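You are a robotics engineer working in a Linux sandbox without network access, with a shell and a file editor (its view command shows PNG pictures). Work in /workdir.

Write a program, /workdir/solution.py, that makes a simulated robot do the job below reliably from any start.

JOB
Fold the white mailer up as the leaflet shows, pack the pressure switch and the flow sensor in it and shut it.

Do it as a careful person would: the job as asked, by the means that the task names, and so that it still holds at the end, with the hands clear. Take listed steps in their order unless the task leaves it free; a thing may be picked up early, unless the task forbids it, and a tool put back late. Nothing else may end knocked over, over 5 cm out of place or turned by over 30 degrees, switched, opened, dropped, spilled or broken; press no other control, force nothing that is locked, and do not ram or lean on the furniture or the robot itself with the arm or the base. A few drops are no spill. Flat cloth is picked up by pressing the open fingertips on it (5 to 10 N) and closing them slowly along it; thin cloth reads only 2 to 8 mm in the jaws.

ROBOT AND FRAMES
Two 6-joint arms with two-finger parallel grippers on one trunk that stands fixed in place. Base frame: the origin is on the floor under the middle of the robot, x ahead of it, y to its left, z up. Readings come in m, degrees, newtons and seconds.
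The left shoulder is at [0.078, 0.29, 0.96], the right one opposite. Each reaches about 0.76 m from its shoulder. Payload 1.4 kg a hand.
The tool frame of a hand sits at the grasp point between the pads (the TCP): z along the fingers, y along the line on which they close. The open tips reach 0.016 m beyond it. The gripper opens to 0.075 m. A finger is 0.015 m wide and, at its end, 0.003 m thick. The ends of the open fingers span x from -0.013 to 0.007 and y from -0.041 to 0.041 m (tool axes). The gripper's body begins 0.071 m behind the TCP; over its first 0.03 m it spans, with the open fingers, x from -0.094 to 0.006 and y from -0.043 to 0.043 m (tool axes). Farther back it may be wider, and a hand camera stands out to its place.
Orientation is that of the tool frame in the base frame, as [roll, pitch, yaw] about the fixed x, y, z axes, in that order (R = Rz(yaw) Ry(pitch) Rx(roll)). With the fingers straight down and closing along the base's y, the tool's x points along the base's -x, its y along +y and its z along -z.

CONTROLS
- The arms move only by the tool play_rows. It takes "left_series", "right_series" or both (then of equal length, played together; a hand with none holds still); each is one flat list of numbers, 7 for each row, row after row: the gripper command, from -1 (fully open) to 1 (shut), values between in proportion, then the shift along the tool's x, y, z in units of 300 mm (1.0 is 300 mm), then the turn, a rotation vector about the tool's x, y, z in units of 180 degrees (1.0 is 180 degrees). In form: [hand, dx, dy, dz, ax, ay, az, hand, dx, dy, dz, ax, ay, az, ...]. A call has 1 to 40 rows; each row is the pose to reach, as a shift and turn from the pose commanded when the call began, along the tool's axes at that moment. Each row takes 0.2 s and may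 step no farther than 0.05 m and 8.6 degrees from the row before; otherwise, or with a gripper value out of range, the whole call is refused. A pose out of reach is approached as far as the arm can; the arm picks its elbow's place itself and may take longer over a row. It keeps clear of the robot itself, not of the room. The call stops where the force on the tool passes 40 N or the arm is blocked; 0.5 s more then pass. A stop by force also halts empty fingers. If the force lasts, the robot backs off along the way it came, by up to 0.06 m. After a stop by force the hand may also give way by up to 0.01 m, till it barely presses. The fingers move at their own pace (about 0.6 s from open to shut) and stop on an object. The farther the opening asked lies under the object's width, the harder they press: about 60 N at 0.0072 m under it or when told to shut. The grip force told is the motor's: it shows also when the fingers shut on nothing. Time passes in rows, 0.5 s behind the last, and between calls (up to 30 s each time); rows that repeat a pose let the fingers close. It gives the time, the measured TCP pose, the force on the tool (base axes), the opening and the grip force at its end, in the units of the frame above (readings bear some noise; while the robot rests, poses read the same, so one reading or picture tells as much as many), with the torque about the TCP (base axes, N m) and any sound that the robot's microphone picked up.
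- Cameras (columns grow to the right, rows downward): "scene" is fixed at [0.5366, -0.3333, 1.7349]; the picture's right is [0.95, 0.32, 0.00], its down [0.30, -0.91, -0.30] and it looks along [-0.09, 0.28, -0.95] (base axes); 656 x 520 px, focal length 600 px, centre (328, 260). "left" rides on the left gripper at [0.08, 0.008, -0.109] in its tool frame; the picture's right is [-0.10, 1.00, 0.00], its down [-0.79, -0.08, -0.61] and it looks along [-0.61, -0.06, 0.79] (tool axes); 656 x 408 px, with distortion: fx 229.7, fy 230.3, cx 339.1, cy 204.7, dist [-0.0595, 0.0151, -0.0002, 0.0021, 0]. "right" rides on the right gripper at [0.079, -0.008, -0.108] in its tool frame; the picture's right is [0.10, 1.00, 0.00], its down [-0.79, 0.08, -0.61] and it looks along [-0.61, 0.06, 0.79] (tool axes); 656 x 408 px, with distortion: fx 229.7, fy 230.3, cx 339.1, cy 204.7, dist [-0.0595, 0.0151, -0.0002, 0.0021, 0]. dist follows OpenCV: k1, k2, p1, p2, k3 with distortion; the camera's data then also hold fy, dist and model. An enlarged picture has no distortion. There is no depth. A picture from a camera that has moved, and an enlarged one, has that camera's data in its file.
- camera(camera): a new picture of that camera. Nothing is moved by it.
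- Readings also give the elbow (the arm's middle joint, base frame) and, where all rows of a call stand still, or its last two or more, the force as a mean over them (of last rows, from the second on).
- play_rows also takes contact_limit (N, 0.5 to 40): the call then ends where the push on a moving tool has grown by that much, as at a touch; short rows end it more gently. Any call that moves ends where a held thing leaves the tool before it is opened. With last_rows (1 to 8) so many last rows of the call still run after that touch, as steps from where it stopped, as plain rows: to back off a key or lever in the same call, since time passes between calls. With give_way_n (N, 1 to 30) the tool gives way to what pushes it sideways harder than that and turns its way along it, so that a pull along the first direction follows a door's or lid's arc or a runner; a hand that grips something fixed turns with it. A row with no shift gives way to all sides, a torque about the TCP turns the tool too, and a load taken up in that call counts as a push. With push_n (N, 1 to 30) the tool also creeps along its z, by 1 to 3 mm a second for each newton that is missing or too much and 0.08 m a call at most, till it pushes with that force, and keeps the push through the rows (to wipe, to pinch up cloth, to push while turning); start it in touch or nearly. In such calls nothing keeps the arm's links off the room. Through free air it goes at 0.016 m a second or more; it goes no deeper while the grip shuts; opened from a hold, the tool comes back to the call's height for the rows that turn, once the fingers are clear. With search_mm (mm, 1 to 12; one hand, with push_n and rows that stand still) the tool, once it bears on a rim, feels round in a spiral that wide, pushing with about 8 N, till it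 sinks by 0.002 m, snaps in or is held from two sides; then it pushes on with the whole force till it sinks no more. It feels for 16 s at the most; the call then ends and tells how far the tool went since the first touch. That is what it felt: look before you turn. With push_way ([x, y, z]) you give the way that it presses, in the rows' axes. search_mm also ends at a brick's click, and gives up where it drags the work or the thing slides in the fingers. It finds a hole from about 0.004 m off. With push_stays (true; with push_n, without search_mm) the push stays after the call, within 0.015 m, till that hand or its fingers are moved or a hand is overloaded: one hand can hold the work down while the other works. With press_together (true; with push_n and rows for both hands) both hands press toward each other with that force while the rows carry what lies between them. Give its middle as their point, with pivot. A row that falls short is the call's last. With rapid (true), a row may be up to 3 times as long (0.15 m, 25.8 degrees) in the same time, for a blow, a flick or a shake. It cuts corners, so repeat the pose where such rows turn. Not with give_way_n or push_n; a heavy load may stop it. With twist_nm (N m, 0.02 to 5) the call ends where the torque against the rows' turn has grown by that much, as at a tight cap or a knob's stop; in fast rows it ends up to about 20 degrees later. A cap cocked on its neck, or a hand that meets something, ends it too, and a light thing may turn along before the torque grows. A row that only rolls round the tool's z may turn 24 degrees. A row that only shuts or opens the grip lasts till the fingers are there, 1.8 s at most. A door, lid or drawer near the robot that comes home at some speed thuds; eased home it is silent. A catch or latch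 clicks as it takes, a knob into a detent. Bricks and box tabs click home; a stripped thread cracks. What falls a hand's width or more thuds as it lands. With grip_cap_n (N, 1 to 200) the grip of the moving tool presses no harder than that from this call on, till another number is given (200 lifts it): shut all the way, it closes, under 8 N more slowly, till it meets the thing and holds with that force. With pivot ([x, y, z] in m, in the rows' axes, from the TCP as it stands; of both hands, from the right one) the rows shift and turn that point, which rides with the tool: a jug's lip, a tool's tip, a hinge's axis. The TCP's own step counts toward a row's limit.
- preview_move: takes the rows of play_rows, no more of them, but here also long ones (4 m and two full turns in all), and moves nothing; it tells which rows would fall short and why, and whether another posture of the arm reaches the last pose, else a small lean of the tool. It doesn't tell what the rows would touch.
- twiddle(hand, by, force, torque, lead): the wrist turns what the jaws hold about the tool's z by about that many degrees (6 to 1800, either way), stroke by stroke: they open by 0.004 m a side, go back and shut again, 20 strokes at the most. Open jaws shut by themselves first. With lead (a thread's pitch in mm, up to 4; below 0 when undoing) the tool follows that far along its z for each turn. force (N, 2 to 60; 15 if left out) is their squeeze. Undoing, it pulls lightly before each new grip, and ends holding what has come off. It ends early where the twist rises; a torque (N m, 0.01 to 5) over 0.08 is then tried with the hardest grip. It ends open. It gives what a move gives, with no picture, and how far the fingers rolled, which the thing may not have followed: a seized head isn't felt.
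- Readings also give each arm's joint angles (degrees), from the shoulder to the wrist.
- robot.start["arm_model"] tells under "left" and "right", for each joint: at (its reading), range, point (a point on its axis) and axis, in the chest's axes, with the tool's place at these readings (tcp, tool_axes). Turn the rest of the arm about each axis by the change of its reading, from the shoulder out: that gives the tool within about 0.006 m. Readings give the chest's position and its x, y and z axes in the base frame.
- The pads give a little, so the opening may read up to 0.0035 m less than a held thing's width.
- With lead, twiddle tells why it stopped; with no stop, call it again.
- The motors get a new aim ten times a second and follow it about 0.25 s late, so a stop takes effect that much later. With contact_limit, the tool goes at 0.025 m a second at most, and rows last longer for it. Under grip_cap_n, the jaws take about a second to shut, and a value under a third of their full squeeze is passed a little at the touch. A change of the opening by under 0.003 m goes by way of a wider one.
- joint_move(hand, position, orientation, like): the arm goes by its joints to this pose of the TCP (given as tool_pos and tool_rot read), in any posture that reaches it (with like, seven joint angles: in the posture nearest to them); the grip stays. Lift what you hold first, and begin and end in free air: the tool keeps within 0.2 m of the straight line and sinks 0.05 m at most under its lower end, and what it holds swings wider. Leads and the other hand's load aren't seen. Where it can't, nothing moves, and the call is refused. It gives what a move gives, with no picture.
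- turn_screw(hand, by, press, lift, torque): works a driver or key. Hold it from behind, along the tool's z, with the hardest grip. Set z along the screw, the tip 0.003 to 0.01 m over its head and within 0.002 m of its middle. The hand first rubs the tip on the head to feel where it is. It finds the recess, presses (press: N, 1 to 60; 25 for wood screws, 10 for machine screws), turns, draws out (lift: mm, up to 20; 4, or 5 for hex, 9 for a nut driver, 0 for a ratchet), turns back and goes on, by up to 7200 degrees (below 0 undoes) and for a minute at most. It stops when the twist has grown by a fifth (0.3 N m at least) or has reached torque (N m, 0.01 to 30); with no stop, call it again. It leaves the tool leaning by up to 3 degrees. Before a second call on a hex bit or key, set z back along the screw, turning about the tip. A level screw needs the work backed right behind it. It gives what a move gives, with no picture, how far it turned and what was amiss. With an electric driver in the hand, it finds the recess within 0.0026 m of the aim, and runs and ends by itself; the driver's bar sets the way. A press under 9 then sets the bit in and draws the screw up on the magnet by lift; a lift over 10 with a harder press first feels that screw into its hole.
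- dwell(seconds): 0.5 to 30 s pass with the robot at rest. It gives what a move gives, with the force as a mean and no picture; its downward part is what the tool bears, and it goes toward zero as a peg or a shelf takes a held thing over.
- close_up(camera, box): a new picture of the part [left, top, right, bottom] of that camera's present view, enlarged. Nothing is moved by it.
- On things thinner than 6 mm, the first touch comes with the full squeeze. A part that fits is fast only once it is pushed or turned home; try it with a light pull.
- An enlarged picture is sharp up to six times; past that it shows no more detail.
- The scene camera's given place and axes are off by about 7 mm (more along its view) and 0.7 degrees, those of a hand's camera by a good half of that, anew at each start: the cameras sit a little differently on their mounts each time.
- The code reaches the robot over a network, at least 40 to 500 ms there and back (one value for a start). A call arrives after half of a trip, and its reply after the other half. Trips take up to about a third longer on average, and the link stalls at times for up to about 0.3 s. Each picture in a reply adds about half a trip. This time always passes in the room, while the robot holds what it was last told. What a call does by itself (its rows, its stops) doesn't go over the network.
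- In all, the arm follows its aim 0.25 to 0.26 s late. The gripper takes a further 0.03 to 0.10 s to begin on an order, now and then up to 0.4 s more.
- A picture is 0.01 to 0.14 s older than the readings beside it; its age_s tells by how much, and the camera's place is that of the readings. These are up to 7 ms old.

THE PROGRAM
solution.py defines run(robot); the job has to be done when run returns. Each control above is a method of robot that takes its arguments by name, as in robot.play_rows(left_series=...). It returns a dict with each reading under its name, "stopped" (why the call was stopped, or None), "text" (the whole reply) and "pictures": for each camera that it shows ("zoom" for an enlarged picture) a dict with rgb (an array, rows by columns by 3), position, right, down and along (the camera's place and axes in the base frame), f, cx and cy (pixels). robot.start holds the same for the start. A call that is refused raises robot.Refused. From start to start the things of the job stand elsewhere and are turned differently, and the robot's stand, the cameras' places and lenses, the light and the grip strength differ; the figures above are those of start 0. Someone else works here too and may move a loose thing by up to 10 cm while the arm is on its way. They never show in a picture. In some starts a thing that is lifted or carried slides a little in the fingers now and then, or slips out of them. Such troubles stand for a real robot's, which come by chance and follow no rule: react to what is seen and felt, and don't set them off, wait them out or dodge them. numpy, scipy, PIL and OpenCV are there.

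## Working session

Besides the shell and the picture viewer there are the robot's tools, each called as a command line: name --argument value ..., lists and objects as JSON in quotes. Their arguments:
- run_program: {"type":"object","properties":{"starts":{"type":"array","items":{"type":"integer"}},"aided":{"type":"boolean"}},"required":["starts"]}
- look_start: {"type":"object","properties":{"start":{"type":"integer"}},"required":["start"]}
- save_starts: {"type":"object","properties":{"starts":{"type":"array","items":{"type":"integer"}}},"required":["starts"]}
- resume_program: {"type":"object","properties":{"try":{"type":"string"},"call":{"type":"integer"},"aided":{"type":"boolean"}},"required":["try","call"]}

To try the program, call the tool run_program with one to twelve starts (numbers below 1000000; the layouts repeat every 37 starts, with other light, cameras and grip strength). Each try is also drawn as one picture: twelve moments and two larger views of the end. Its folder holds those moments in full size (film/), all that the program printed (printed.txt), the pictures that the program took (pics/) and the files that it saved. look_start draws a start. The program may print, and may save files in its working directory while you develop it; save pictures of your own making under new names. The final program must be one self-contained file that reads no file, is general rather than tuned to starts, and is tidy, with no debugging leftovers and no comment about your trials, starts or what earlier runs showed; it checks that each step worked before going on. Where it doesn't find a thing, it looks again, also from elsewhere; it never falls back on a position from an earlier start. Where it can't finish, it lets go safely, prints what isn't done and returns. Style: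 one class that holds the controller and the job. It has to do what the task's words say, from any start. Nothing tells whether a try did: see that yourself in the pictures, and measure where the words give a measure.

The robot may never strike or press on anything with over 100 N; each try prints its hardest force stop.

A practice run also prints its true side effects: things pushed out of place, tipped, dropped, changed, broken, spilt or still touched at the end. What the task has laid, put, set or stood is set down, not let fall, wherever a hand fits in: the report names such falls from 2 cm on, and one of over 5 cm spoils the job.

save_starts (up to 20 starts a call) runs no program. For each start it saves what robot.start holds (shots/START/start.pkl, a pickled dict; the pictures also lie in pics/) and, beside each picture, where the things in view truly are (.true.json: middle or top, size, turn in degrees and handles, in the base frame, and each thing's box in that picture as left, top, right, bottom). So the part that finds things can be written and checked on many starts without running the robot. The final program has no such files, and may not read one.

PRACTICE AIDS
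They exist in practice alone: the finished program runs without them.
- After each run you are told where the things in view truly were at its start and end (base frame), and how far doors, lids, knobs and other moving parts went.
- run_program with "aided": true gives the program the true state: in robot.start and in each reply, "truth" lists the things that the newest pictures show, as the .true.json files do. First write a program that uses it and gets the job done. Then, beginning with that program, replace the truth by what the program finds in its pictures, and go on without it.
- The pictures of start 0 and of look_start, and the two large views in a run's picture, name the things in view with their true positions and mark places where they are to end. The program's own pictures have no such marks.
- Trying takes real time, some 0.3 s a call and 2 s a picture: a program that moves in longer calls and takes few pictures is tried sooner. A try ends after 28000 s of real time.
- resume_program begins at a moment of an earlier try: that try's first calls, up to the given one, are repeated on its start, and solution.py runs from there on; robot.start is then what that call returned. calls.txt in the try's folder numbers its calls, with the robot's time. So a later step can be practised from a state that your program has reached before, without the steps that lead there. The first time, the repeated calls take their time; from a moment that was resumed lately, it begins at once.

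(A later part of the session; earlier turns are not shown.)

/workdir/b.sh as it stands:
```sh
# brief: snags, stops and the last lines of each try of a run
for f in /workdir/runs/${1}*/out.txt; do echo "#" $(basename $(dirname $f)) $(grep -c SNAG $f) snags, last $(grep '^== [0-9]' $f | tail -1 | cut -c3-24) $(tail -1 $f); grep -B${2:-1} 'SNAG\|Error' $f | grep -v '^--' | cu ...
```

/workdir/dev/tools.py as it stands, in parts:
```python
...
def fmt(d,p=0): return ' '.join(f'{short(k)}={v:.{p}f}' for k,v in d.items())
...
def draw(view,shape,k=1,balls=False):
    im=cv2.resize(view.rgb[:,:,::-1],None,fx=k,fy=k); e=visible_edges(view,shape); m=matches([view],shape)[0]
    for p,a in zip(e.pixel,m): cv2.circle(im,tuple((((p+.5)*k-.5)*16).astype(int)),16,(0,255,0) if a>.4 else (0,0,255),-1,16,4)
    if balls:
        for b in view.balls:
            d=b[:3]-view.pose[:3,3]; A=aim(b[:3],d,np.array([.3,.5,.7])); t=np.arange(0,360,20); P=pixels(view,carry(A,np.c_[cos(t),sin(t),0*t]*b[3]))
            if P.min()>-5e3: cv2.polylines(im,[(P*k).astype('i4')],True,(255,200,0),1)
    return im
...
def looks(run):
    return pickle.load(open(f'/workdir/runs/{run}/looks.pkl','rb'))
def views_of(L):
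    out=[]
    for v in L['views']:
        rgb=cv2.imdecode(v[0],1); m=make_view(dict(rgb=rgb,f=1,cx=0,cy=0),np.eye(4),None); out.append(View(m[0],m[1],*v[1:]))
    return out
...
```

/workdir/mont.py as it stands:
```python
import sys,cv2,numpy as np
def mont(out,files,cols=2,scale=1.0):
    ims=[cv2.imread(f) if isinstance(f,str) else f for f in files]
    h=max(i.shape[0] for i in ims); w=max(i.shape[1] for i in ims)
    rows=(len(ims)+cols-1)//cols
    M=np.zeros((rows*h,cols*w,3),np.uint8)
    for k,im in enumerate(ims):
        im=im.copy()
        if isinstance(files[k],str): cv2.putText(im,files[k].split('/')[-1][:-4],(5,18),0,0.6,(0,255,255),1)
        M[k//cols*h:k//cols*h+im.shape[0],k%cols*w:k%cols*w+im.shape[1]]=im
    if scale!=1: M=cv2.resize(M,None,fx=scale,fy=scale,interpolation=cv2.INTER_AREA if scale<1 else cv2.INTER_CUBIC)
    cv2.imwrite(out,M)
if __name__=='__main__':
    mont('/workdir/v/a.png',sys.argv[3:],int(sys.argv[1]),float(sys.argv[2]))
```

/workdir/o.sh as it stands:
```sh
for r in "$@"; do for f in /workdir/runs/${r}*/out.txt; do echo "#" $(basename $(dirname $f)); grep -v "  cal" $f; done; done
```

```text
truly, parts that move: white mailer left inner wall turns from 90 (shut) to 0 (open) degrees: -0 at the start, -0 to 3.4 on the way, 1.3 at the end; white mailer left wall top turns from 90 (shut) to 0 (open) degrees: -0 at the start, -0 to 13.7 on the way, 10.1 at the end; white mailer left outer wall turns from 90 (shut) to 0 (open) degrees: -0 at the start, -0 to 79 on the way, 40 at the end; white mailer left front ear turns from 90 (shut) to 0 (open) degrees: -0 at the start, -0.8 to 93.2 on the way, 88.8 at the end; white mailer left back ear turns from 90 (shut) to 0 (open) degrees: 0 at the start, -1.1 to 95 on the way, 89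 at the end; white mailer front wall turns from 90 (shut) to 0 (open) degrees: 0 at the start, 0 to 92.8 on the way, 88.3 at the end; white mailer left lid wing turns from 90 (shut) to 0 (open) degrees: 0 at the start, -0.3 to 1.4 on the way, 0.5 at the end; white mailer back wall turns from 90 (shut) to 0 (open) degrees: -0 at the start, -0 to 92.8 on the way, 89.7 at the end
Trying to make room: the blank could not be slid to where there is room.
Trying to make room: the blank could not be slid to where there is room.

start 97: the program ran to its end; ended at 750 s after 299 calls; force stops 0; side effects: none; picture: runs/132_start97/film.png
truly, at the start (base frame, m): white mailer middle [0.394, 0.166, 0.741], turned -42.0 degrees; pressure switch middle [0.65, 0.019, 0.754], turned -161.0 degrees; white mailer inside top [0.396, 0.169, 0.743], turned -42.0 degrees; flow sensor middle [0.673, -0.068, 0.754], turned -171.0 degrees; white mailer left outer wall middle [0.311, 0.241, 0.741], turned to -0.0 degrees (shut 90.0, open 0.0); white mailer left wall top middle [0.289, 0.262, 0.741], turned to -0.0 degrees (shut 90.0, open 0.0); white mailer left inner wall middle [0.266, 0.282, 0.741], turned to -0.0 degrees (shut 90.0, open 0.0); white mailer left back ear middle [0.37, 0.292, 0.741], turned to 0.0 degrees (shut 90.0, open 0.0); white mailer left front ear middle [0.266, 0.178, 0.741], turned to -0.0 degrees (shut 90.0, open 0.0); white mailer back wall middle [0.447, 0.225, 0.741], turned to -0.0 degrees (shut 90.0, open 0.0); white mailer front wall middle [0.341, 0.108, 0.741], turned to 0.0 degrees (shut 90.0, open 0.0); white mailer left lid wing middle [0.431, 0.344, 0.741], turned to 0.0 degrees (shut 90.0, open 0.0); white mailer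 lid middle [0.499, 0.282, 0.741], turned to -0.0 degrees (shut 90.0, open 0.0); white mailer right outer wall middle [0.476, 0.091, 0.741], turned to -0.0 degrees (shut 90.0, open 0.0); white mailer right back ear middle [0.522, 0.155, 0.741], turned to 0.0 degrees (shut 90.0, open 0.0); white mailer right front ear middle [0.417, 0.04, 0.741], turned to -0.0 degrees (shut 90.0, open 0.0)
truly, at the end (base frame, m): white mailer middle [0.507, 0.089, 0.741], turned -84.0 degrees; white mailer left front ear middle [0.469, 0.165, 0.768], turned to 89.4 degrees (shut 90.0, open 0.0); white mailer left wall top middle [0.498, 0.168, 0.797], turned to 79.9 degrees (shut 90.0, open 0.0); white mailer left outer wall middle [0.498, 0.172, 0.769], turned to 89.6 degrees (shut 90.0, open 0.0); white mailer left inner wall middle [0.499, 0.164, 0.771], turned to 99.2 degrees (shut 90.0, open 0.0); white mailer left lid wing middle [0.501, 0.156, 0.775], turned to 103.3 degrees (shut 90.0, open 0.0); mailer leaflet middle [0.602, 0.479, 0.873], turned -46.0 degrees; white mailer front wall middle [0.455, 0.083, 0.769], turned to 89.3 degrees (shut 90.0, open 0.0); white mailer tuck flap middle [0.459, 0.083, 0.768], turned to 87.9 degrees (shut 90.0, open 0.0); white mailer lid middle [0.508, 0.089, 0.794], turned to 91.6 degrees (shut 90.0, open 0.0)
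truly, parts that move: white mailer left outer wall turns from 90 (shut) to 0 (open) degrees: -0 at the start, -0 to 90.4 on the way, 89.6 at the end; white mailer left wall top turns from 90 (shut) to 0 (open) degrees: -0 at the start, -0 to 99.3 on the way, 79.9 at the end; white mailer left inner wall turns from 90 (shut) to 0 (open) degrees: -0 at the start, -0 to 106.8 on the way, 99.2 at the end; white mailer left back ear turns from 90 (shut) to 0 (open) degrees: 0 at the start, 0 to 90.8 on the way, 89.5 at the end; white mailer left front ear turns from 90 (shut) to 0 (open) degrees: -0 at the start, -0.4 to 90.1 on the way, 89.4 at the end; white mailer back wall turns from 90 (shut) to 0 (open) degrees: -0 at the start, -0 to 119.5 on the way, 91 at the end; white mailer front wall turns from 90 (shut) to 0 (open) degrees: 0 at the start, 0 to 92.8 on the way, 89.3 at the end; white mailer left lid wing turns from 90 (shut) to 0 (open) degrees: 0 at the start, 0 to 172 on the way, 103.3 at the end
The mailer is folded, packed and shut.

start 99: the program ran to its end; ended at 1003 s after 531 calls; force stops 0; side effects: mailer lid is still touched; mailer right dust is still touched; picture: runs/132_start99/film.png
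truly, at the start (base frame, m): white mailer middle [0.362, 0.096, 0.741], turned 48.0 degrees; pressure switch middle [0.573, -0.092, 0.754], turned 77.0 degrees; white mailer inside top [0.359, 0.098, 0.743], turned 48.0 degrees; flow sensor middle [0.487, -0.065, 0.754], turned 67.0 degrees; white mailer back wall middle [0.303, 0.149, 0.741], turned to -0.0 degrees (shut 90.0, open 0.0); white mailer right back ear middle [0.373, 0.223, 0.741], turned to 0.0 degrees (shut 90.0, open 0.0); white mailer right outer wall middle [0.437, 0.177, 0.741], turned to -0.0 degrees (shut 90.0, open 0.0); white mailer right wall top middle [0.457, 0.2, 0.741], turned to -0.0 degrees (shut 90.0, open 0.0); white mailer right lid wing middle [0.308, 0.269, 0.741], turned to 0.0 degrees (shut 90.0, open 0.0); white mailer lid middle [0.246, 0.201, 0.741], turned to -0.0 degrees (shut 90.0, open 0.0); white mailer right inner wall middle [0.478, 0.222, 0.741], turned to -0.0 degrees (shut 90.0, open 0.0); white mailer front wall middle [0.42, 0.042, 0.741], turned to 0.0 degrees (shut 90.0, open 0.0); white mailer right front ear middle [0.488, 0.119, 0.741], turned to -0.0 degrees (shut 90.0, open 0.0); white mailer left back ear middle [0.235, 0.072, 0.741], turned to 0.0 degrees (shut 90.0, open 0.0); white mailer left outer wall middle [0.287, 0.014, 0.741], turned to -0.0 degrees (shut 90.0, open 0.0); white mailer left lid wing middle [0.184, 0.134, 0.741], turned to 0.0 degrees (shut 90.0, open 0.0)
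truly, at the end (base frame, m): white mailer middle [0.354, 0.056, 0.742], turned -91.0 degrees; pressure switch middle [0.358, 0.028, 0.754], turned -1.0 degrees; flow sensor middle [0.355, 0.08, 0.753], turned -1.0 degrees; white mailer right lid wing middle [0.418, 0.003, 0.847], turned to 172.0 degrees (shut 90.0, open 0.0); white mailer lid middle [0.422, 0.055, 0.846], turned to -3.3 degrees (shut 90.0, open 0.0); white mailer right back ear middle [0.385, -0.025, 0.771], turned to 89.4 degrees (shut 90.0, open 0.0); white mailer right wall top middle [0.352, -0.024, 0.798], turned to 80.7 degrees (shut 90.0, open 0.0); white mailer back wall middle [0.409, 0.055, 0.769], turned to 82.5 degrees (shut 90.0, open 0.0); white mailer right inner wall middle [0.353, -0.021, 0.772], turned to 98.5 degrees (shut 90.0, open 0.0); white mailer left lid wing middle [0.423, 0.147, 0.846], turned to 0.7 degrees (shut 90.0, open 0.0); white mailer tuck flap middle [0.417, 0.056, 0.914], turned to 47.3 degrees (shut 90.0, open 0.0); white mailer right outer wall middle [0.352, -0.028, 0.77], turned to 89.5 degrees (shut 90.0, open 0.0); white mailer right front ear middle [0.323, -0.024, 0.769], turned to 89.4 degrees (shut 90.0, open 0.0); white mailer left wall top middle [0.355, 0.136, 0.797], turned to 80.1 degrees (shut 90.0, open 0.0); white mailer left back ear middle [0.388, 0.135, 0.77], turned to 89.4 degrees (shut 90.0, open 0.0); white mailer front wall middle [0.301, 0.057, 0.769], turned to 88.4 degrees (shut 90.0, open 0.0)
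truly, parts that move: white mailer back wall turns from 90 (shut) to 0 (open) degrees: -0 at the start, -0 to 92.7 on the way, 82.5 at the end; white mailer right back ear turns from 90 (shut) to 0 (open) degrees: 0 at the start, -1.4 to 89.6 on the way, 89.4 at the end; white mailer right outer wall turns from 90 (shut) to 0 (open) degrees: -0 at the start, -0.4 to 90.1 on the way, 89.5 at the end; white mailer right wall top turns from 90 (shut) to 0 (open) degrees: -0 at the start, -0 to 98.4 on the way, 80.7 at the end; white mailer right lid wing turns from 90 (shut) to 0 (open) degrees: 0 at the start, 0 to 172 on the way, 172 at the end; white mailer lid turns from 90 (shut) to 0 (open) degrees: -0 at the start, -10.7 to 4.1 on the way, -3.3 at the end; white mailer right inner wall turns from 90 (shut) to 0 (open) degrees: -0 at the start, -0.1 to 109.4 on the way, 98.5 at the end; white mailer front wall turns from 90 (shut) to 0 (open) degrees: 0 at the start, 0 to 92.8 on the way, 88.4 at the end
Trying to fold the front wall up: a place is out of reach.
Trying to fold the front wall up: a place is out of reach.

start 101: the program ran to its end; ended at 1002 s after 527 calls; force stops 0; side effects: mailer lid is still touched; mailer left dust is still touched; picture: runs/132_start101/film.png
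truly, at the start (base frame, m): white mailer middle [0.35, 0.16, 0.741], turned -7.0 degrees; pressure switch middle [0.57, -0.089, 0.754], turned 43.0 degrees; white mailer inside top [0.351, 0.164, 0.743], turned -7.0 degrees; flow sensor middle [0.514, -0.019, 0.754], turned 33.0 degrees; white mailer back wall middle [0.36, 0.238, 0.741], turned to -0.0 degrees (shut 90.0, open 0.0); white mailer left back ear middle [0.258, 0.249, 0.741], turned to 0.0 degrees (shut 90.0, open 0.0); white mailer front wall middle [0.341, 0.081, 0.741], turned to 0.0 degrees (shut 90.0, open 0.0); white mailer left outer wall middle [0.24, 0.173, 0.741], turned to -0.0 degrees (shut 90.0, open 0.0); white mailer right back ear middle [0.461, 0.224, 0.741], turned to 0.0 degrees (shut 90.0, open 0.0); white mailer right outer wall middle [0.46, 0.146, 0.741], turned to -0.0 degrees (shut 90.0, open 0.0); white mailer lid middle [0.369, 0.315, 0.741], turned to -0.0 degrees (shut 90.0, open 0.0); white mailer left wall top middle [0.209, 0.177, 0.741], turned to -0.0 degrees (shut 90.0, open 0.0); white mailer left front ear middle [0.239, 0.095, 0.741], turned to -0.0 degrees (shut 90.0, open 0.0); white mailer right wall top middle [0.491, 0.142, 0.741], turned to -0.0 degrees (shut 90.0, open 0.0); white mailer right front ear middle [0.442, 0.07, 0.741], turned to -0.0 degrees (shut 90.0, open 0.0); white mailer left lid wing middle [0.278, 0.327, 0.741], turned to 0.0 degrees (shut 90.0, open 0.0)
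truly, at the end (base frame, m): white mailer middle [0.445, 0.142, 0.743], turned -77.0 degrees; pressure switch middle [0.466, 0.116, 0.756], turned 15.0 degrees; white mailer left lid wing middle [0.445, 0.196, 0.834], turned to 172.0 degrees (shut 90.0, open 0.0); white mailer left wall top middle [0.426, 0.22, 0.798], turned to 80.2 degrees (shut 90.0, open 0.0); white mailer left inner wall middle [0.427, 0.216, 0.772], turned to 98.9 degrees (shut 90.0, open 0.0); white mailer left back ear middle [0.454, 0.226, 0.769], turned to 89.5 degrees (shut 90.0, open 0.0); white mailer left outer wall middle [0.426, 0.223, 0.77], turned to 89.6 degrees (shut 90.0, open 0.0); white mailer lid middle [0.459, 0.145, 0.836], turned to 40.1 degrees (shut 90.0, open 0.0); white mailer back wall middle [0.494, 0.153, 0.772], turned to 91.4 degrees (shut 90.0, open 0.0); white mailer tuck flap middle [0.403, 0.133, 0.873], turned to 45.5 degrees (shut 90.0, open 0.0); white mailer front wall middle [0.393, 0.13, 0.769], turned to 88.9 degrees (shut 90.0, open 0.0); white mailer right lid wing middle [0.46, 0.076, 0.824], turned to 103.4 degrees (shut 90.0, open 0.0); white mailer right wall top middle [0.461, 0.063, 0.799], turned to 78.5 degrees (shut 90.0, open 0.0); white mailer right inner wall middle [0.461, 0.067, 0.773], turned to 100.6 degrees (shut 90.0, open 0.0); white mailer right back ear middle [0.49, 0.07, 0.77], turned to 89.5 degrees (shut 90.0, open 0.0); white mailer right outer wall middle [0.463, 0.06, 0.771], turned to 89.6 degrees (shut 90.0, open 0.0)
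truly, parts that move: white mailer back wall turns from 90 (shut) to 0 (open) degrees: -0 at the start, -0.1 to 91.7 on the way, 91.4 at the end; white mailer left back ear turns from 90 (shut) to 0 (open) degrees: 0 at the start, -0.2 to 90 on the way, 89.5 at the end; white mailer front wall turns from 90 (shut) to 0 (open) degrees: 0 at the start, 0 to 92.8 on the way, 88.9 at the end; white mailer left outer wall turns from 90 (shut) to 0 (open) degrees: -0 at the start, -0 to 90.3 on the way, 89.6 at the end; white mailer right back ear turns from 90 (shut) to 0 (open) degrees: 0 at the start, -0.9 to 89.8 on the way, 89.5 at the end; white mailer right outer wall turns from 90 (shut) to 0 (open) degrees: -0 at the start, -0 to 90.4 on the way, 89.6 at the end; white mailer lid turns from 90 (shut) to 0 (open) degrees: -0 at the start, -9.5 to 40.5 on the way, 40.1 at the end; white mailer left wall top turns from 90 (shut) to 0 (open) degrees: -0 at the start, -0 to 98.5 on the way, 80.2 at the end
Trying to make room: the blank could not be slid to where there is room.

start 103: the program ran to its end; ended at 862 s after 337 calls; force stops 0; side effects: none; picture: runs/132_start103/film.png
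truly, at the start (base frame, m): white mailer middle [0.311, 0.041, 0.741], turned -26.0 degrees; pressure switch middle [0.709, -0.124, 0.754], turned 168.0 degrees; white mailer inside top [0.313, 0.045, 0.743], turned -26.0 degrees; flow sensor middle [0.683, -0.21, 0.754], turned 158.0 degrees; white mailer back wall middle [0.346, 0.112, 0.741], turned to -0.0 degrees (shut 90.0, open 0.0); white mailer left back ear middle [0.253, 0.156, 0.741], turned to 0.0 degrees (shut 90.0, open 0.0); white mailer lid middle [0.38, 0.182, 0.741], turned to -0.0 degrees (shut 90.0, open 0.0); white mailer left outer wall middle [0.211, 0.09, 0.741], turned to -0.0 degrees (shut 90.0, open 0.0); white mailer left lid wing middle [0.298, 0.223, 0.741], turned to 0.0 degrees (shut 90.0, open 0.0); white mailer right back ear middle [0.437, 0.066, 0.741], turned to 0.0 degrees (shut 90.0, open 0.0); white mailer left wall top middle [0.184, 0.104, 0.741], turned to -0.0 degrees (shut 90.0, open 0.0); white mailer front wall middle [0.276, -0.029, 0.741], turned to 0.0 degrees (shut 90.0, open 0.0); white mailer right outer wall middle [0.411, -0.008, 0.741], turned to -0.0 degrees (shut 90.0, open 0.0); white mailer right lid wing middle [0.463, 0.142, 0.741], turned to 0.0 degrees (shut 90.0, open 0.0); white mailer left front ear middle [0.185, 0.017, 0.741], turned to -0.0 degrees (shut 90.0, open 0.0); white mailer left inner wall middle [0.157, 0.117, 0.741], turned to -0.0 degrees (shut 90.0, open 0.0)
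truly, at the end (base frame, m): white mailer middle [0.525, -0.042, 0.741], turned -87.0 degrees; mailer leaflet middle [0.61, 0.32, 0.873], turned -54.0 degrees; white mailer right front ear middle [0.499, -0.123, 0.768], turned to 89.4 degrees (shut 90.0, open 0.0); white mailer right wall top middle [0.529, -0.122, 0.797], turned to 82.3 degrees (shut 90.0, open 0.0); white mailer right outer wall middle [0.529, -0.125, 0.769], turned to 89.5 degrees (shut 90.0, open 0.0); white mailer right inner wall middle [0.529, -0.118, 0.771], turned to 96.9 degrees (shut 90.0, open 0.0); white mailer right lid wing middle [0.529, -0.109, 0.775], turned to 103.3 degrees (shut 90.0, open 0.0); white mailer front wall middle [0.473, -0.044, 0.769], turned to 89.3 degrees (shut 90.0, open 0.0)
truly, parts that move: white mailer back wall turns from 90 (shut) to 0 (open) degrees: -0 at the start, -0.2 to 109.9 on the way, 91 at the end; white mailer left back ear turns from 90 (shut) to 0 (open) degrees: 0 at the start, -1.6 to 91.2 on the way, 89.5 at the end; white mailer lid turns from 90 (shut) to 0 (open) degrees: -0 at the start, -8.1 to 91.6 on the way, 91.6 at the end; white mailer left outer wall turns from 90 (shut) to 0 (open) degrees: -0 at the start, -0 to 90.1 on the way, 89.6 at the end; white mailer left lid wing turns from 90 (shut) to 0 (open) degrees: 0 at the start, -1.5 to 172 on the way, 103.3 at the end; white mailer right back ear turns from 90 (shut) to 0 (open) degrees: 0 at the start, -1.4 to 89.6 on the way, 89.4 at the end; white mailer left wall top turns from 90 (shut) to 0 (open) degrees: -0 at the start, -0 to 96.7 on the way, 80.3 at the end; white mailer front wall turns from 90 (shut) to 0 (open) degrees: 0 at the start, 0 to 92.8 on the way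, 89.3 at the end
Trying to pack the first item: the flow sensor has been moved.
The mailer is folded, packed and shut.

start 104: the program ran to its end; ended at 878 s after 332 calls; force stops 0; side effects: none; picture: runs/132_start104/film.png
truly, at the start (base frame, m): white mailer middle [0.349, 0.225, 0.741], turned -62.0 degrees; pressure switch middle [0.596, -0.061, 0.754], turned -121.0 degrees; white mailer inside top [0.353, 0.227, 0.743], turned -62.0 degrees; flow sensor middle [0.669, -0.113, 0.754], turned -131.0 degrees; white mailer front wall middle [0.28, 0.188, 0.741], turned to 0.0 degrees (shut 90.0, open 0.0); white mailer left outer wall middle [0.297, 0.323, 0.741], turned to -0.0 degrees (shut 90.0, open 0.0); white mailer left front ear middle [0.233, 0.278, 0.741], turned to -0.0 degrees (shut 90.0, open 0.0); white mailer back wall middle [0.419, 0.263, 0.741], turned to -0.0 degrees (shut 90.0, open 0.0); white mailer left wall top middle [0.282, 0.35, 0.741], turned to -0.0 degrees (shut 90.0, open 0.0); white mailer right front ear middle [0.33, 0.098, 0.741], turned to -0.0 degrees (shut 90.0, open 0.0); white mailer right outer wall middle [0.402, 0.128, 0.741], turned to -0.0 degrees (shut 90.0, open 0.0); white mailer left back ear middle [0.369, 0.352, 0.741], turned to 0.0 degrees (shut 90.0, open 0.0); white mailer left inner wall middle [0.268, 0.376, 0.741], turned to -0.0 degrees (shut 90.0, open 0.0); white mailer right back ear middle [0.466, 0.172, 0.741], turned to 0.0 degrees (shut 90.0, open 0.0); white mailer right wall top middle [0.417, 0.101, 0.741], turned to -0.0 degrees (shut 90.0, open 0.0); white mailer lid middle [0.487, 0.3, 0.741], turned to -0.0 degrees (shut 90.0, open 0.0)
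truly, at the end (base frame, m): white mailer middle [0.493, 0.109, 0.741], turned -79.0 degrees; white mailer left front ear middle [0.449, 0.183, 0.768], turned to 89.4 degrees (shut 90.0, open 0.0); white mailer left wall top middle [0.478, 0.188, 0.797], turned to 79.7 degrees (shut 90.0, open 0.0); white mailer left outer wall middle [0.477, 0.192, 0.769], turned to 89.6 degrees (shut 90.0, open 0.0); white mailer left inner wall middle [0.479, 0.185, 0.771], turned to 99.4 degrees (shut 90.0, open 0.0); white mailer left lid wing middle [0.482, 0.176, 0.775], turned to 103.3 degrees (shut 90.0, open 0.0); mailer leaflet middle [0.571, 0.519, 0.873], turned -41.0 degrees; white mailer front wall middle [0.442, 0.1, 0.769], turned to 89.2 degrees (shut 90.0, open 0.0); white mailer tuck flap middle [0.445, 0.1, 0.768], turned to 87.3 degrees (shut 90.0, open 0.0); white mailer lid middle [0.494, 0.11, 0.794], turned to 92.1 degrees (shut 90.0, open 0.0); white mailer back wall middle [0.543, 0.119, 0.769], turned to 90.6 degrees (shut 90.0, open 0.0)
truly, parts that move: white mailer front wall turns from 90 (shut) to 0 (open) degrees: 0 at the start, 0 to 92.8 on the way, 89.2 at the end; white mailer left outer wall turns from 90 (shut) to 0 (open) degrees: -0 at the start, -0 to 90.4 on the way, 89.6 at the end; white mailer left front ear turns from 90 (shut) to 0 (open) degrees: -0 at the start, -0.5 to 91.9 on the way, 89.4 at the end; white mailer back wall turns from 90 (shut) to 0 (open) degrees: -0 at the start, -0 to 92.7 on the way, 90.6 at the end; white mailer left wall top turns from 90 (shut) to 0 (open) degrees: -0 at the start, -0 to 99 on the way, 79.7 at the end; white mailer right front ear turns from 90 (shut) to 0 (open) degrees: -0 at the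 start, -0.5 to 90 on the way, 89.4 at the end; white mailer right outer wall turns from 90 (shut) to 0 (open) degrees: -0 at the start, -0.1 to 90.4 on the way, 89.6 at the end; white mailer left back ear turns from 90 (shut) to 0 (open) degrees: 0 at the start, 0 to 93.2 on the way, 89.4 at the end
The mailer is folded, packed and shut.

start 105: the program ran to its end; ended at 796 s after 322 calls; force stops 0; side effects: none; picture: runs/132_start105/film.png
truly, at the start (base frame, m): white mailer middle [0.375, 0.07, 0.741], turned -65.0 degrees; pressure switch middle [0.634, -0.219, 0.754], turned -100.0 degrees; white mailer inside top [0.379, 0.072, 0.743], turned -65.0 degrees; flow sensor middle [0.721, -0.241, 0.754], turned -110.0 degrees; white mailer left outer wall middle [0.329, 0.171, 0.741], turned to -0.0 degrees (shut 90.0, open 0.0); white mailer left front ear middle [0.262, 0.131, 0.741], turned to -0.0 degrees (shut 90.0, open 0.0); white mailer left wall top middle [0.316, 0.199, 0.741], turned to -0.0 degrees (shut 90.0, open 0.0); white mailer front wall middle [0.303, 0.038, 0.741], turned to 0.0 degrees (shut 90.0, open 0.0); white mailer left inner wall middle [0.303, 0.227, 0.741], turned to -0.0 degrees (shut 90.0, open 0.0); white mailer left back ear middle [0.403, 0.196, 0.741], turned to 0.0 degrees (shut 90.0, open 0.0); white mailer back wall middle [0.447, 0.103, 0.741], turned to -0.0 degrees (shut 90.0, open 0.0); white mailer right front ear middle [0.347, -0.055, 0.741], turned to -0.0 degrees (shut 90.0, open 0.0); white mailer right outer wall middle [0.421, -0.031, 0.741], turned to -0.0 degrees (shut 90.0, open 0.0); white mailer left lid wing middle [0.479, 0.219, 0.741], turned to 0.0 degrees (shut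 90.0, open 0.0); white mailer lid middle [0.517, 0.135, 0.741], turned to -0.0 degrees (shut 90.0, open 0.0); white mailer right back ear middle [0.488, 0.01, 0.741], turned to 0.0 degrees (shut 90.0, open 0.0)
truly, at the end (base frame, m): white mailer middle [0.549, -0.006, 0.741], turned -86.0 degrees; white mailer right front ear middle [0.526, -0.088, 0.768], turned to 89.4 degrees (shut 90.0, open 0.0); white mailer left front ear middle [0.514, 0.072, 0.768], turned to 89.4 degrees (shut 90.0, open 0.0)
truly, parts that move: white mailer left outer wall turns from 90 (shut) to 0 (open) degrees: -0 at the start, -0 to 89.9 on the way, 89.6 at the end; white mailer left front ear turns from 90 (shut) to 0 (open) degrees: -0 at the start, -0.5 to 89.5 on the way, 89.4 at the end; white mailer left wall top turns from 90 (shut) to 0 (open) degrees: -0 at the start, -0 to 96 on the way, 80.3 at the end; white mailer front wall turns from 90 (shut) to 0 (open) degrees: 0 at the start, 0 to 92.8 on the way, 89.2 at the end; white mailer left inner wall turns from 90 (shut) to 0 (open) degrees: -0 at the start, -0 to 107.8 on the way, 98.8 at the end; white mailer left back ear turns from 90 (shut) to 0 (open) degrees: 0 at the start, -1.6 to 89.5 on the way, 89.4 at the end; white mailer back wall turns from 90 (shut) to 0 (open) degrees: -0 at the start, -0.1 to 91.4 on the way, 90.6 at the end; white mailer right front ear turns from 90 (shut) to 0 (open) degrees: -0 at the start, -1 to 89.6 on the way, 89.4 at the end
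The mailer is folded, packed and shut.

start 107: the program ran to its end; ended at 814 s after 378 calls; force stops 0; side effects: none; picture: runs/132_start107/film.png
truly, at the start (base frame, m): white mailer middle [0.291, 0.109, 0.741], turned -83.0 degrees; pressure switch middle [0.49, -0.194, 0.754], turned -64.0 degrees; white mailer inside top [0.295, 0.109, 0.743], turned -83.0 degrees; flow sensor middle [0.573, -0.162, 0.754], turned -74.0 degrees; white mailer back wall middle [0.37, 0.118, 0.741], turned to -0.0 degrees (shut 90.0, open 0.0); white mailer front wall middle [0.213, 0.099, 0.741], turned to 0.0 degrees (shut 90.0, open 0.0); white mailer right outer wall middle [0.304, -0.001, 0.741], turned to -0.0 degrees (shut 90.0, open 0.0); white mailer right back ear middle [0.38, 0.017, 0.741], turned to 0.0 degrees (shut 90.0, open 0.0); white mailer left outer wall middle [0.278, 0.219, 0.741], turned to -0.0 degrees (shut 90.0, open 0.0); white mailer left back ear middle [0.356, 0.22, 0.741], turned to 0.0 degrees (shut 90.0, open 0.0); white mailer right wall top middle [0.308, -0.032, 0.741], turned to -0.0 degrees (shut 90.0, open 0.0); white mailer lid middle [0.446, 0.128, 0.741], turned to -0.0 degrees (shut 90.0, open 0.0); white mailer right front ear middle [0.226, -0.002, 0.741], turned to -0.0 degrees (shut 90.0, open 0.0); white mailer left front ear middle [0.202, 0.201, 0.741], turned to -0.0 degrees (shut 90.0, open 0.0); white mailer left wall top middle [0.274, 0.25, 0.741], turned to -0.0 degrees (shut 90.0, open 0.0); white mailer right lid wing middle [0.458, 0.036, 0.741], turned to 0.0 degrees (shut 90.0, open 0.0)
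truly, at the end (base frame, m): white mailer middle [0.498, 0.082, 0.741], turned -64.0 degrees; pressure switch middle [0.479, 0.112, 0.753], turned 25.0 degrees; white mailer inside top [0.502, 0.084, 0.743], turned -64.0 degrees; flow sensor middle [0.504, 0.052, 0.753], turned -161.0 degrees; mailer leaflet middle [0.538, 0.383, 0.873], turned -56.0 degrees; white mailer left wall top middle [0.462, 0.154, 0.797], turned to 84.5 degrees (shut 90.0, open 0.0); white mailer left lid wing middle [0.47, 0.143, 0.821], turned to 103.5 degrees (shut 90.0, open 0.0); white mailer left front ear middle [0.436, 0.14, 0.768], turned to 89.4 degrees (shut 90.0, open 0.0); white mailer left outer wall middle [0.461, 0.157, 0.769], turned to 89.5 degrees (shut 90.0, open 0.0); white mailer left inner wall middle [0.464, 0.15, 0.77], turned to 94.7 degrees (shut 90.0, open 0.0); white mailer tuck flap middle [0.462, 0.064, 0.875], turned to 37.1 degrees (shut 90.0, open 0.0); calibration tray middle [0.539, -0.175, 0.746], turned -69.0 degrees; white mailer lid middle [0.513, 0.089, 0.834], turned to 40.8 degrees (shut 90.0, open 0.0); white mailer front wall middle [0.451, 0.059, 0.769], turned to 88.3 degrees (shut 90.0, open 0.0)
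truly, parts that move: white mailer back wall turns from 90 (shut) to 0 (open) degrees: -0 at the start, -0.1 to 91.4 on the way, 91.4 at the end; white mailer front wall turns from 90 (shut) to 0 (open) degrees: 0 at the start, 0 to 92.8 on the way, 88.3 at the end; white mailer right outer wall turns from 90 (shut) to 0 (open) degrees: -0 at the start, -0.1 to 90.4 on the way, 89.6 at the end; white mailer right back ear turns from 90 (shut) to 0 (open) degrees: 0 at the start, -1.3 to 90 on the way, 89.5 at the end; white mailer left outer wall turns from 90 (shut) to 0 (open) degrees: -0 at the start, -0 to 90.4 on the way, 89.5 at the end; white mailer left back ear turns from 90 (shut) to 0 (open) degrees: 0 at the start, -0.4 to 91.7 on the way, 89.4 at the end; white mailer right wall top turns from 90 (shut) to 0 (open) degrees: -0 at the start, -0.3 to 99.3 on the way, 79.8 at the end; white mailer lid turns from 90 (shut) to 0 (open) degrees: -0 at the start, -9.8 to 70.4 on the way, 40.8 at the end
The mailer is folded, packed and shut.

start 108: the program ran to its end; ended at 766 s after 310 calls; force stops 0; side effects: none; picture: runs/132_start108/film.png
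truly, at the start (base frame, m): white mailer middle [0.393, 0.06, 0.741], turned -15.0 degrees; pressure switch middle [0.72, -0.094, 0.754], turned 45.0 degrees; white mailer inside top [0.394, 0.064, 0.743], turned -15.0 degrees; flow sensor middle [0.662, -0.025, 0.754], turned 35.0 degrees; white mailer left back ear middle [0.314, 0.161, 0.741], turned to 0.0 degrees (shut 90.0, open 0.0); white mailer left outer wall middle [0.286, 0.088, 0.741], turned to -0.0 degrees (shut 90.0, open 0.0); white mailer left wall top middle [0.256, 0.096, 0.741], turned to -0.0 degrees (shut 90.0, open 0.0); white mailer left lid wing middle [0.345, 0.235, 0.741], turned to 0.0 degrees (shut 90.0, open 0.0); white mailer left inner wall middle [0.227, 0.104, 0.741], turned to -0.0 degrees (shut 90.0, open 0.0); white mailer back wall middle [0.414, 0.136, 0.741], turned to -0.0 degrees (shut 90.0, open 0.0); white mailer lid middle [0.433, 0.211, 0.741], turned to -0.0 degrees (shut 90.0, open 0.0); white mailer left front ear middle [0.274, 0.011, 0.741], turned to -0.0 degrees (shut 90.0, open 0.0); white mailer front wall middle [0.373, -0.016, 0.741], turned to 0.0 degrees (shut 90.0, open 0.0); white mailer tuck flap middle [0.452, 0.282, 0.741], turned to -0.0 degrees (shut 90.0, open 0.0); white mailer right front ear middle [0.472, -0.042, 0.741], turned to -0.0 degrees (shut 90.0, open 0.0); white mailer right back ear middle [0.512, 0.108, 0.741], turned to 0.0 degrees (shut 90.0, open 0.0)
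truly, at the end (base frame, m): white mailer middle [0.505, 0.027, 0.741], turned -90.0 degrees; white mailer left front ear middle [0.475, 0.107, 0.768], turned to 89.4 degrees (shut 90.0, open 0.0); white mailer left wall top middle [0.505, 0.107, 0.797], turned to 80.0 degrees (shut 90.0, open 0.0); white mailer left outer wall middle [0.505, 0.11, 0.769], turned to 89.6 degrees (shut 90.0, open 0.0); white mailer left inner wall middle [0.505, 0.103, 0.771], turned to 99.1 degrees (shut 90.0, open 0.0); white mailer left lid wing middle [0.506, 0.094, 0.775], turned to 103.3 degrees (shut 90.0, open 0.0); white mailer right front ear middle [0.475, -0.054, 0.768], turned to 89.4 degrees (shut 90.0, open 0.0); white mailer front wall middle [0.453, 0.027, 0.769], turned to 89.2 degrees (shut 90.0, open 0.0); white mailer right wall top middle [0.505, -0.054, 0.797], turned to 81.5 degrees (shut 90.0, open 0.0); white mailer tuck flap middle [0.456, 0.027, 0.768], turned to 87.1 degrees (shut 90.0, open 0.0)
truly, parts that move: white mailer left back ear turns from 90 (shut) to 0 (open) degrees: 0 at the start, -0.6 to 90.5 on the way, 89.5 at the end; white mailer left outer wall turns from 90 (shut) to 0 (open) degrees: -0 at the start, -0 to 90.4 on the way, 89.6 at the end; white mailer left wall top turns from 90 (shut) to 0 (open) degrees: -0 at the start, -0 to 99 on the way, 80 at the end; white mailer left lid wing turns from 90 (shut) to 0 (open) degrees: 0 at the start, -0.3 to 172 on the way, 103.3 at the end; white mailer left inner wall turns from 90 (shut) to 0 (open) degrees: -0 at the start, -0 to 107.1 on the way, 99.1 at the end; white mailer back wall turns from 90 (shut) to 0 (open) degrees: -0 at the start, -0 to 129.1 on the way, 90.4 at the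 end; white mailer lid turns from 90 (shut) to 0 (open) degrees: -0 at the start, -9.9 to 92.3 on the way, 92.3 at the end; white mailer left front ear turns from 90 (shut) to 0 (open) degrees: -0 at the start, -0.9 to 89.9 on the way, 89.4 at the end
The mailer is folded, packed and shut.

start 109: the program ran to its end; ended at 966 s after 491 calls; force stops 0; side effects: none; picture: runs/132_start109/film.png
truly, at the start (base frame, m): white mailer middle [0.427, 0.176, 0.741], turned -13.0 degrees; pressure switch middle [0.6, -0.111, 0.754], turned -32.0 degrees; white mailer inside top [0.428, 0.18, 0.743], turned -13.0 degrees; flow sensor middle [0.654, -0.04, 0.754], turned -42.0 degrees; white mailer left lid wing middle [0.374, 0.35, 0.741], turned to 0.0 degrees (shut 90.0, open 0.0); white mailer left back ear middle [0.345, 0.276, 0.741], turned to 0.0 degrees (shut 90.0, open 0.0); white mailer tuck flap middle [0.48, 0.4, 0.741], turned to -0.0 degrees (shut 90.0, open 0.0); white mailer left inner wall middle [0.259, 0.216, 0.741], turned to -0.0 degrees (shut 90.0, open 0.0); white mailer lid middle [0.463, 0.329, 0.741], turned to -0.0 degrees (shut 90.0, open 0.0); white mailer left wall top middle [0.289, 0.209, 0.741], turned to -0.0 degrees (shut 90.0, open 0.0); white mailer left outer wall middle [0.319, 0.202, 0.741], turned to -0.0 degrees (shut 90.0, open 0.0); white mailer back wall middle [0.445, 0.254, 0.741], turned to -0.0 degrees (shut 90.0, open 0.0)
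truly, at the end (base frame, m): white mailer middle [0.503, 0.098, 0.741], turned -79.0 degrees; white mailer inside top [0.506, 0.098, 0.743], turned -79.0 degrees; white mailer left front ear middle [0.458, 0.17, 0.768], turned to 89.4 degrees (shut 90.0, open 0.0); white mailer left wall top middle [0.487, 0.176, 0.797], turned to 81.0 degrees (shut 90.0, open 0.0); white mailer left outer wall middle [0.486, 0.18, 0.769], turned to 89.5 degrees (shut 90.0, open 0.0); white mailer left inner wall middle [0.487, 0.173, 0.771], turned to 98.2 degrees (shut 90.0, open 0.0); white mailer left lid wing middle [0.491, 0.164, 0.775], turned to 103.3 degrees (shut 90.0, open 0.0); white mailer front wall middle [0.452, 0.087, 0.769], turned to 89.4 degrees (shut 90.0, open 0.0); white mailer tuck flap middle [0.455, 0.088, 0.768], turned to 86.4 degrees (shut 90.0, open 0.0); white mailer lid middle [0.504, 0.098, 0.794], turned to 92.9 degrees (shut 90.0, open 0.0)
truly, parts that move: white mailer left lid wing turns from 90 (shut) to 0 (open) degrees: 0 at the start, -0.9 to 172 on the way, 103.3 at the end; white mailer left back ear turns from 90 (shut) to 0 (open) degrees: 0 at the start, -0.6 to 90 on the way, 89.4 at the end; white mailer tuck flap turns from 90 (shut) to 0 (open) degrees: -0 at the start, -0 to 116 on the way, 86.4 at the end; white mailer left inner wall turns from 90 (shut) to 0 (open) degrees: -0 at the start, -0 to 109 on the way, 98.2 at the end; white mailer lid turns from 90 (shut) to 0 (open) degrees: -0 at the start, -11.6 to 92.9 on the way, 92.9 at the end; white mailer left wall top turns from 90 (shut) to 0 (open) degrees: -0 at the start, -0 to 98.1 on the way, 81 at the end; white mailer left outer wall turns from 90 (shut) to 0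 (open) degrees: -0 at the start, -0 to 90 on the way, 89.5 at the end; white mailer back wall turns from 90 (shut) to 0 (open) degrees: -0 at the start, -0.1 to 117.4 on the way, 89.8 at the end
The mailer is folded, packed and shut.
```

```bash
cd /workdir; sh b.sh 132 1; cat > m.sh <<'E'
for f in runs/$1_*/out.txt; do awk -v f=$(basename $(dirname $f)) '/^== 10/{exit} /^== /{st=$2} /station/{s=$0} /MOVED/{print f,"step",st,$0,s}' $f; done | cut -c1-150
E
sh m.sh 132
```

```text
# 132_start101 1 snags, last 13 fold the wings in == end t=998 cpu=222
233 slide: L(-55 130 83)-1+0-3 o0.0 F1 ^-0.9 R(-0 -20 83)+0+1-2 o0.0 F2 ^0.7 box(3, 7, 3, 0)
236 do_job: L(-53 127 83)-1+1-3 o0.0 F1 ^-0.9 R(-6 -26 83)+0+1-2 o0.0 F2 ^0.7 SNAG the blank could not be slid to where there is room ['<lambda>', 'slide_for']
# 132_start103 1 snags, last 13 fold the wings in == end t=862 cpu=188
   MOVED 220 flow [ 3. 31.  0.]
225 do_job: L(-413 43 191)-0+0-0 o0.0 F1 R(304 -13 73)+0+2+1 o75.1 F6 SNAG the flow sensor has been moved ['pack_next', 'pick']
# 132_start104 0 snags, last 13 fold the wings in == end t=877 cpu=176
# 132_start105 0 snags, last 13 fold the wings in == end t=795 cpu=151
# 132_start107 0 snags, last 13 fold the wings in == end t=807 cpu=174
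# 132_start108 0 snags, last 13 fold the wings in == end t=765 cpu=143
# 132_start109 0 snags, last 13 fold the wings in == end t=966 cpu=215
# 132_start84 0 snags, last 13 fold the wings in == end t=833 cpu=154
# 132_start93 0 snags, last 13 fold the wings in == end t=971 cpu=184
# 132_start94 2 snags, last 9 roll and lock the l == end t=999 cpu=215
233 slide: L(-0 165 83)-0+1+1 o0.0 F2 ^2.7 R(-0 -20 83)-1-1-2 o0.0 F3 ^0.5 box(10, 1, 6, 0)
236 do_job: L(6 163 83)-0+1+1 o0.0 F2 ^2.7 R(-13 -21 83)-1-1-2 o0.0 F3 ^0.5 SNAG the blank could not be slid to where there is room ['<lambda>', 'slide_for']
431 slide: L(-0 165 83)-1+1-0 o0.0 F2 ^1.2 R(-0 -20 83)+0-0-1 o0.0 F1 ^1.9 box(6, 3, 5, 0)
434 do_job: L(4 162 83)-1+1-0 o0.0 F2 ^1.2 R(-10 -22 83)+0-0-1 o0.0 F1 ^1.9 SNAG the blank could not be slid to where there is room ['<lambda>', 'slide_for']
# 132_start97 0 snags, last 13 fold the wings in == end t=750 cpu=153
! 286 stopped stopped in row 2 (right hand): the held thing left the tool;
# 132_start99 2 snags, last 13 fold the wings in == end t=999 cpu=208
208 get_under_front: L(-35 -77 73)-0-1-2 o74.5 F3 ^0.3 box(-4, 13, 3, 0) front=9
212 do_job: L(0 92 6)-3+2-2 o0.0 F17 ^1.4 R(30 -92 13)+1-0+4 o0.0 F4 SNAG a place is out of reach ['fold_front', 'begin', 'perform', 'bear', 'go']
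258 get_under_front: L(-35 -77 73)-1-2-2 o75.1 F1 ^-0.6 box(-4, 10, 2, 2) front=15
262 do_job: L(0 92 6)-2+1-1 o0.0 F13 ^0.5 R(30 -92 13)-2+2+6 o0.0 F5 box(-4, 11, 2, 3) back=3 SNAG a place is out of reach ['fold_front', 'begin', 'perform', 'bear', 'go']
132_start97 step 3    MOVED 82 pres [ 5. -2.  0.]    station 561,201,-11 2.3 from 399,180,-38
132_start99 step 2    MOVED 207 flow [-2. 25.  0.]    station 390,100,2 -0.4 from 398,102,5
132_start99 step 2    MOVED 255 flow [-7.  1.  1.]    station 390,100,2 -0.4 from 394,102,5
132_start99 step 2    MOVED 257 pres [-4. 23.  0.]    station 390,100,2 -0.4 from 394,102,5
132_start99 step 2    MOVED 257 flow [-2. 28.  0.]    station 390,100,2 -0.4 from 394,102,5
132_start99 step 2    MOVED 284 flow [ 0. -6. -1.]    station 390,88,2 -0.3 from 387,112,8
132_start99 step 2    MOVED 285 pres [ 4. -5.  0.]    station 390,88,2 -0.3 from 387,112,8
132_start99 step 2    MOVED 287 flow [ 1. -7.  0.]    station 390,88,2 -0.3 from 387,112,8
132_start99 step 2    MOVED 303 flow [-1. -5.  0.]    station 380,76,-2 -0.1 from 394,94,4
132_start99 step 2    MOVED 304 pres [ 2. -5.  0.]    station 380,76,-2 -0.1 from 394,94,4
132_start99 step 2    MOVED 306 flow [-3. -7.  0.]    station 380,76,-2 -0.1 from 394,94,4
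132_start99 step 2    MOVED 308 flow [-2. -6.  0.]    station 380,76,-2 -0.1 from 394,94,4
132_start99 step 2    MOVED 323 pres [-2. -5.  0.]    station 380,76,-2 -0.1 from 385,80,0
132_start99 step 2    MOVED 323 flow [-1. -6.  0.]    station 380,76,-2 -0.1 from 385,80,0
132_start99 step 2    MOVED 328 pres [ 2. 17.  0.]    station 380,76,-2 -0.1 from 385,80,0
132_start99 step 2    MOVED 328 flow [ 5. 26.  0.]    station 380,76,-2 -0.1 from 385,80,0
```

```bash
cd /workdir; sh o.sh 132_start107 | sed -n '/== 13/,$p' | grep -v MOVED | cut -c1-200; sh o.sh 132_start94 | sed -n '/== 1 /,/== 2/p' | cut -c1-130 | head -24; cat > dev/t1.py <<'E'
exec(open('/workdir/dev/tools.py').read())
L=looks('132_start107')[-1]; print(fmt(L['after'])); print(fmt(L['true']))
for i,v in enumerate(views_of(L)): cv2.imwrite(f'v/t{i}.png',draw(v,L['after']))
E
python3 dev/t1.py; python3 mont.py 2 1 v/t0.png v/t1.png v/t2.png
```

```text
== 13 fold the wings in and shut the lid t=668 cpu=144
   station 330,160,-74 2.2 from 352,197,-75
344 carry_for: L(-51 57 109)-3+2-4 o2.0 F3 box(0, -7, -1, 2) back=83
347 approach: box(1, -1, 0, 2) front? LOOK 0.79/583
349 fold_wing: L(-51 63 109)-2+2-5 o2.0 F3 R(53 63 93)-1-1+1 o5.8 F3 box(2, -2, -1, 2) wingR=172 tuck=39 front?
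350 leave: L(-112 70 151)+2-1+1 o32.1 F3 box(3, -1, -2, 2) front?
   station 395,15,-86 1.8 from 323,159,-75
352 carry_for: R(53 63 93)+0+0+0 o5.8 F3 box(4, 2, -3, 0)
355 approach: box(2, 2, 1, 0) front? LOOK 0.83/654
357 fold_wing: L(-53 62 93)+2+2+1 o5.3 F4 R(46 66 93)-1-0+0 o5.8 F2 box(3, 1, 1, 1) wingL=172 front?
358 fold_wings: L(-53 24 83)+5-4+3 o5.3 F5 R(53 24 83)-3-4+0 o6.0 F4 box(4, -5, 0, 1) lid=40 front? back?
359 fold_wings: R(125 0 117)-0+2+1 o25.7 F3 box(3, -1, 2, 1) back=91 wingR=103 front?
   station 460,10,-93 1.4 from 395,13,-89
361 carry_for: L(-53 24 83)+2-2+3 o5.1 F5 box(3, -1, 3, 1)
364 approach: box(2, 1, 0, 1) LOOK 0.79/306 front~84(88)
365 shut_lid: L(-53 29 83)-6+12-1 o5.3 F5 R(17 -17 108)-1+3+10 o39.6 F21 box(-8, 21, 5, 2) lid=48 tuck=67
366 shut_lid: L(-53 19 71)-15+19-2 o5.3 F10 R(17 -23 71)-5+1+6 o43.9 F19 box(-18, 35, 9, 0) lid=70 tuck=56
368 shut_lid: L(-118 4 101)-0-1-3 o18.4 F2 R(112 -23 122)+0+1-1 o58.0 F3 box(-69, 44, 34, 0) lid=52 topL=84 inL=95 wingL=136 tuck=37
378 inspect: box(3, 3, 179, 0) lid=41 wingL=104 back? LOOK 0.78/742* back~87 lid~89(41) tuck~90(37) wingL~95(104) wingR~92
== end t=807 cpu=174
== 1 make room t=90 cpu=32
   station 460,112,-30 1.4 from 487,100,-16
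65 slide: L(-0 165 83)-1+0+0 o0.0 F2 ^3.2 R(-0 -20 83)+1+1-3 o0.0 F2 ^-1.1 box(24, 3, 12, 0)
   station 460,112,-30 1.4 from 483,101,-19
86 slide: L(-0 165 83)+0+0+1 o0.0 F2 ^3.4 R(-0 -20 83)+1+1-3 o0.0 F2 ^-1.1 box(18, 3, 10, 0)
   station 460,112,-30 1.4 from 478,104,-21
107 slide: L(-0 165 83)-1+1+1 o0.0 F1 ^2.5 R(-0 -20 83)+2-1-4 o0.0 F2 ^-0.8 box(14, 2, 8, 0)
   station 460,112,-30 1.4 from 475,106,-22
128 slide: L(-0 165 83)+1+0+2 o0.0 F5 ^3.2 R(-0 -20 83)+1-0-3 o0.0 F1 ^-0.2 box(13, 2, 8, 0)
   station 460,112,-30 1.4 from 474,106,-23
149 slide: L(-0 165 83)-0+1+0 o0.0 F2 ^3.2 R(-0 -20 83)+1+0-2 o0.0 F2 ^0.2 box(12, 2, 7, 0)
   station 460,112,-30 1.4 from 473,107,-23
170 slide: L(-0 165 83)-1+0+1 o0.0 F2 ^2.3 R(-0 -20 83)+2+0-1 o0.0 F2 ^1.0 box(11, 3, 7, 0)
   station 460,112,-30 1.4 from 472,107,-23
191 slide: L(-0 165 83)-1+1+1 o0.0 F0 ^2.5 R(-0 -20 83)+1-1-1 o0.0 F1 ^0.4 box(10, 2, 7, 0)
   station 460,112,-30 1.4 from 472,108,-24
212 slide: L(-0 165 83)-1+0+2 o0.0 F1 ^3.5 R(-0 -20 83)+1+1-3 o0.0 F1 ^0.8 box(10, 2, 6, 0)
   station 460,112,-30 1.4 from 471,108,-24
233 slide: L(-0 165 83)-0+1+1 o0.0 F2 ^2.7 R(-0 -20 83)-1-1-2 o0.0 F3 ^0.5 box(10, 1, 6, 0)
236 do_job: L(6 163 83)-0+1+1 o0.0 F2 ^2.7 R(-13 -21 83)-1-1-2 o0.0 F3 ^0.5 SNAG the blank could not be slid to where there is roo
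245 inspect: box(0, 0, 0, 0) LOOK 0.96/1028
== 1 make room t=306 cpu=71
   station 460,112,-30 1.4 from 469,109,-24
263 slide: L(-0 165 83)-0-0+0 o0.0 F3 ^2.2 R(-0 -20 83)+1-1-2 o0.0 F2 ^0.9 box(9, 2, 6, 0)
x=510 y=81 yaw=-243 z=0 back=87 tip=0 front=90 lid=89 beR=80 feR=88 outR=90 topR=84 inR=101 beL=79 feL=88 outL=90 topL=74 inL=101 tuck=90 wingR=92 wingL=95
front=88 back=91 lid=41 feL=89 beL=89 outL=90 topL=84 feR=89 beR=90 outR=90 topR=80 wingR=103 inL=95 wingL=104 inR=99 tuck=37 x=506 y=81 yaw=-64
```

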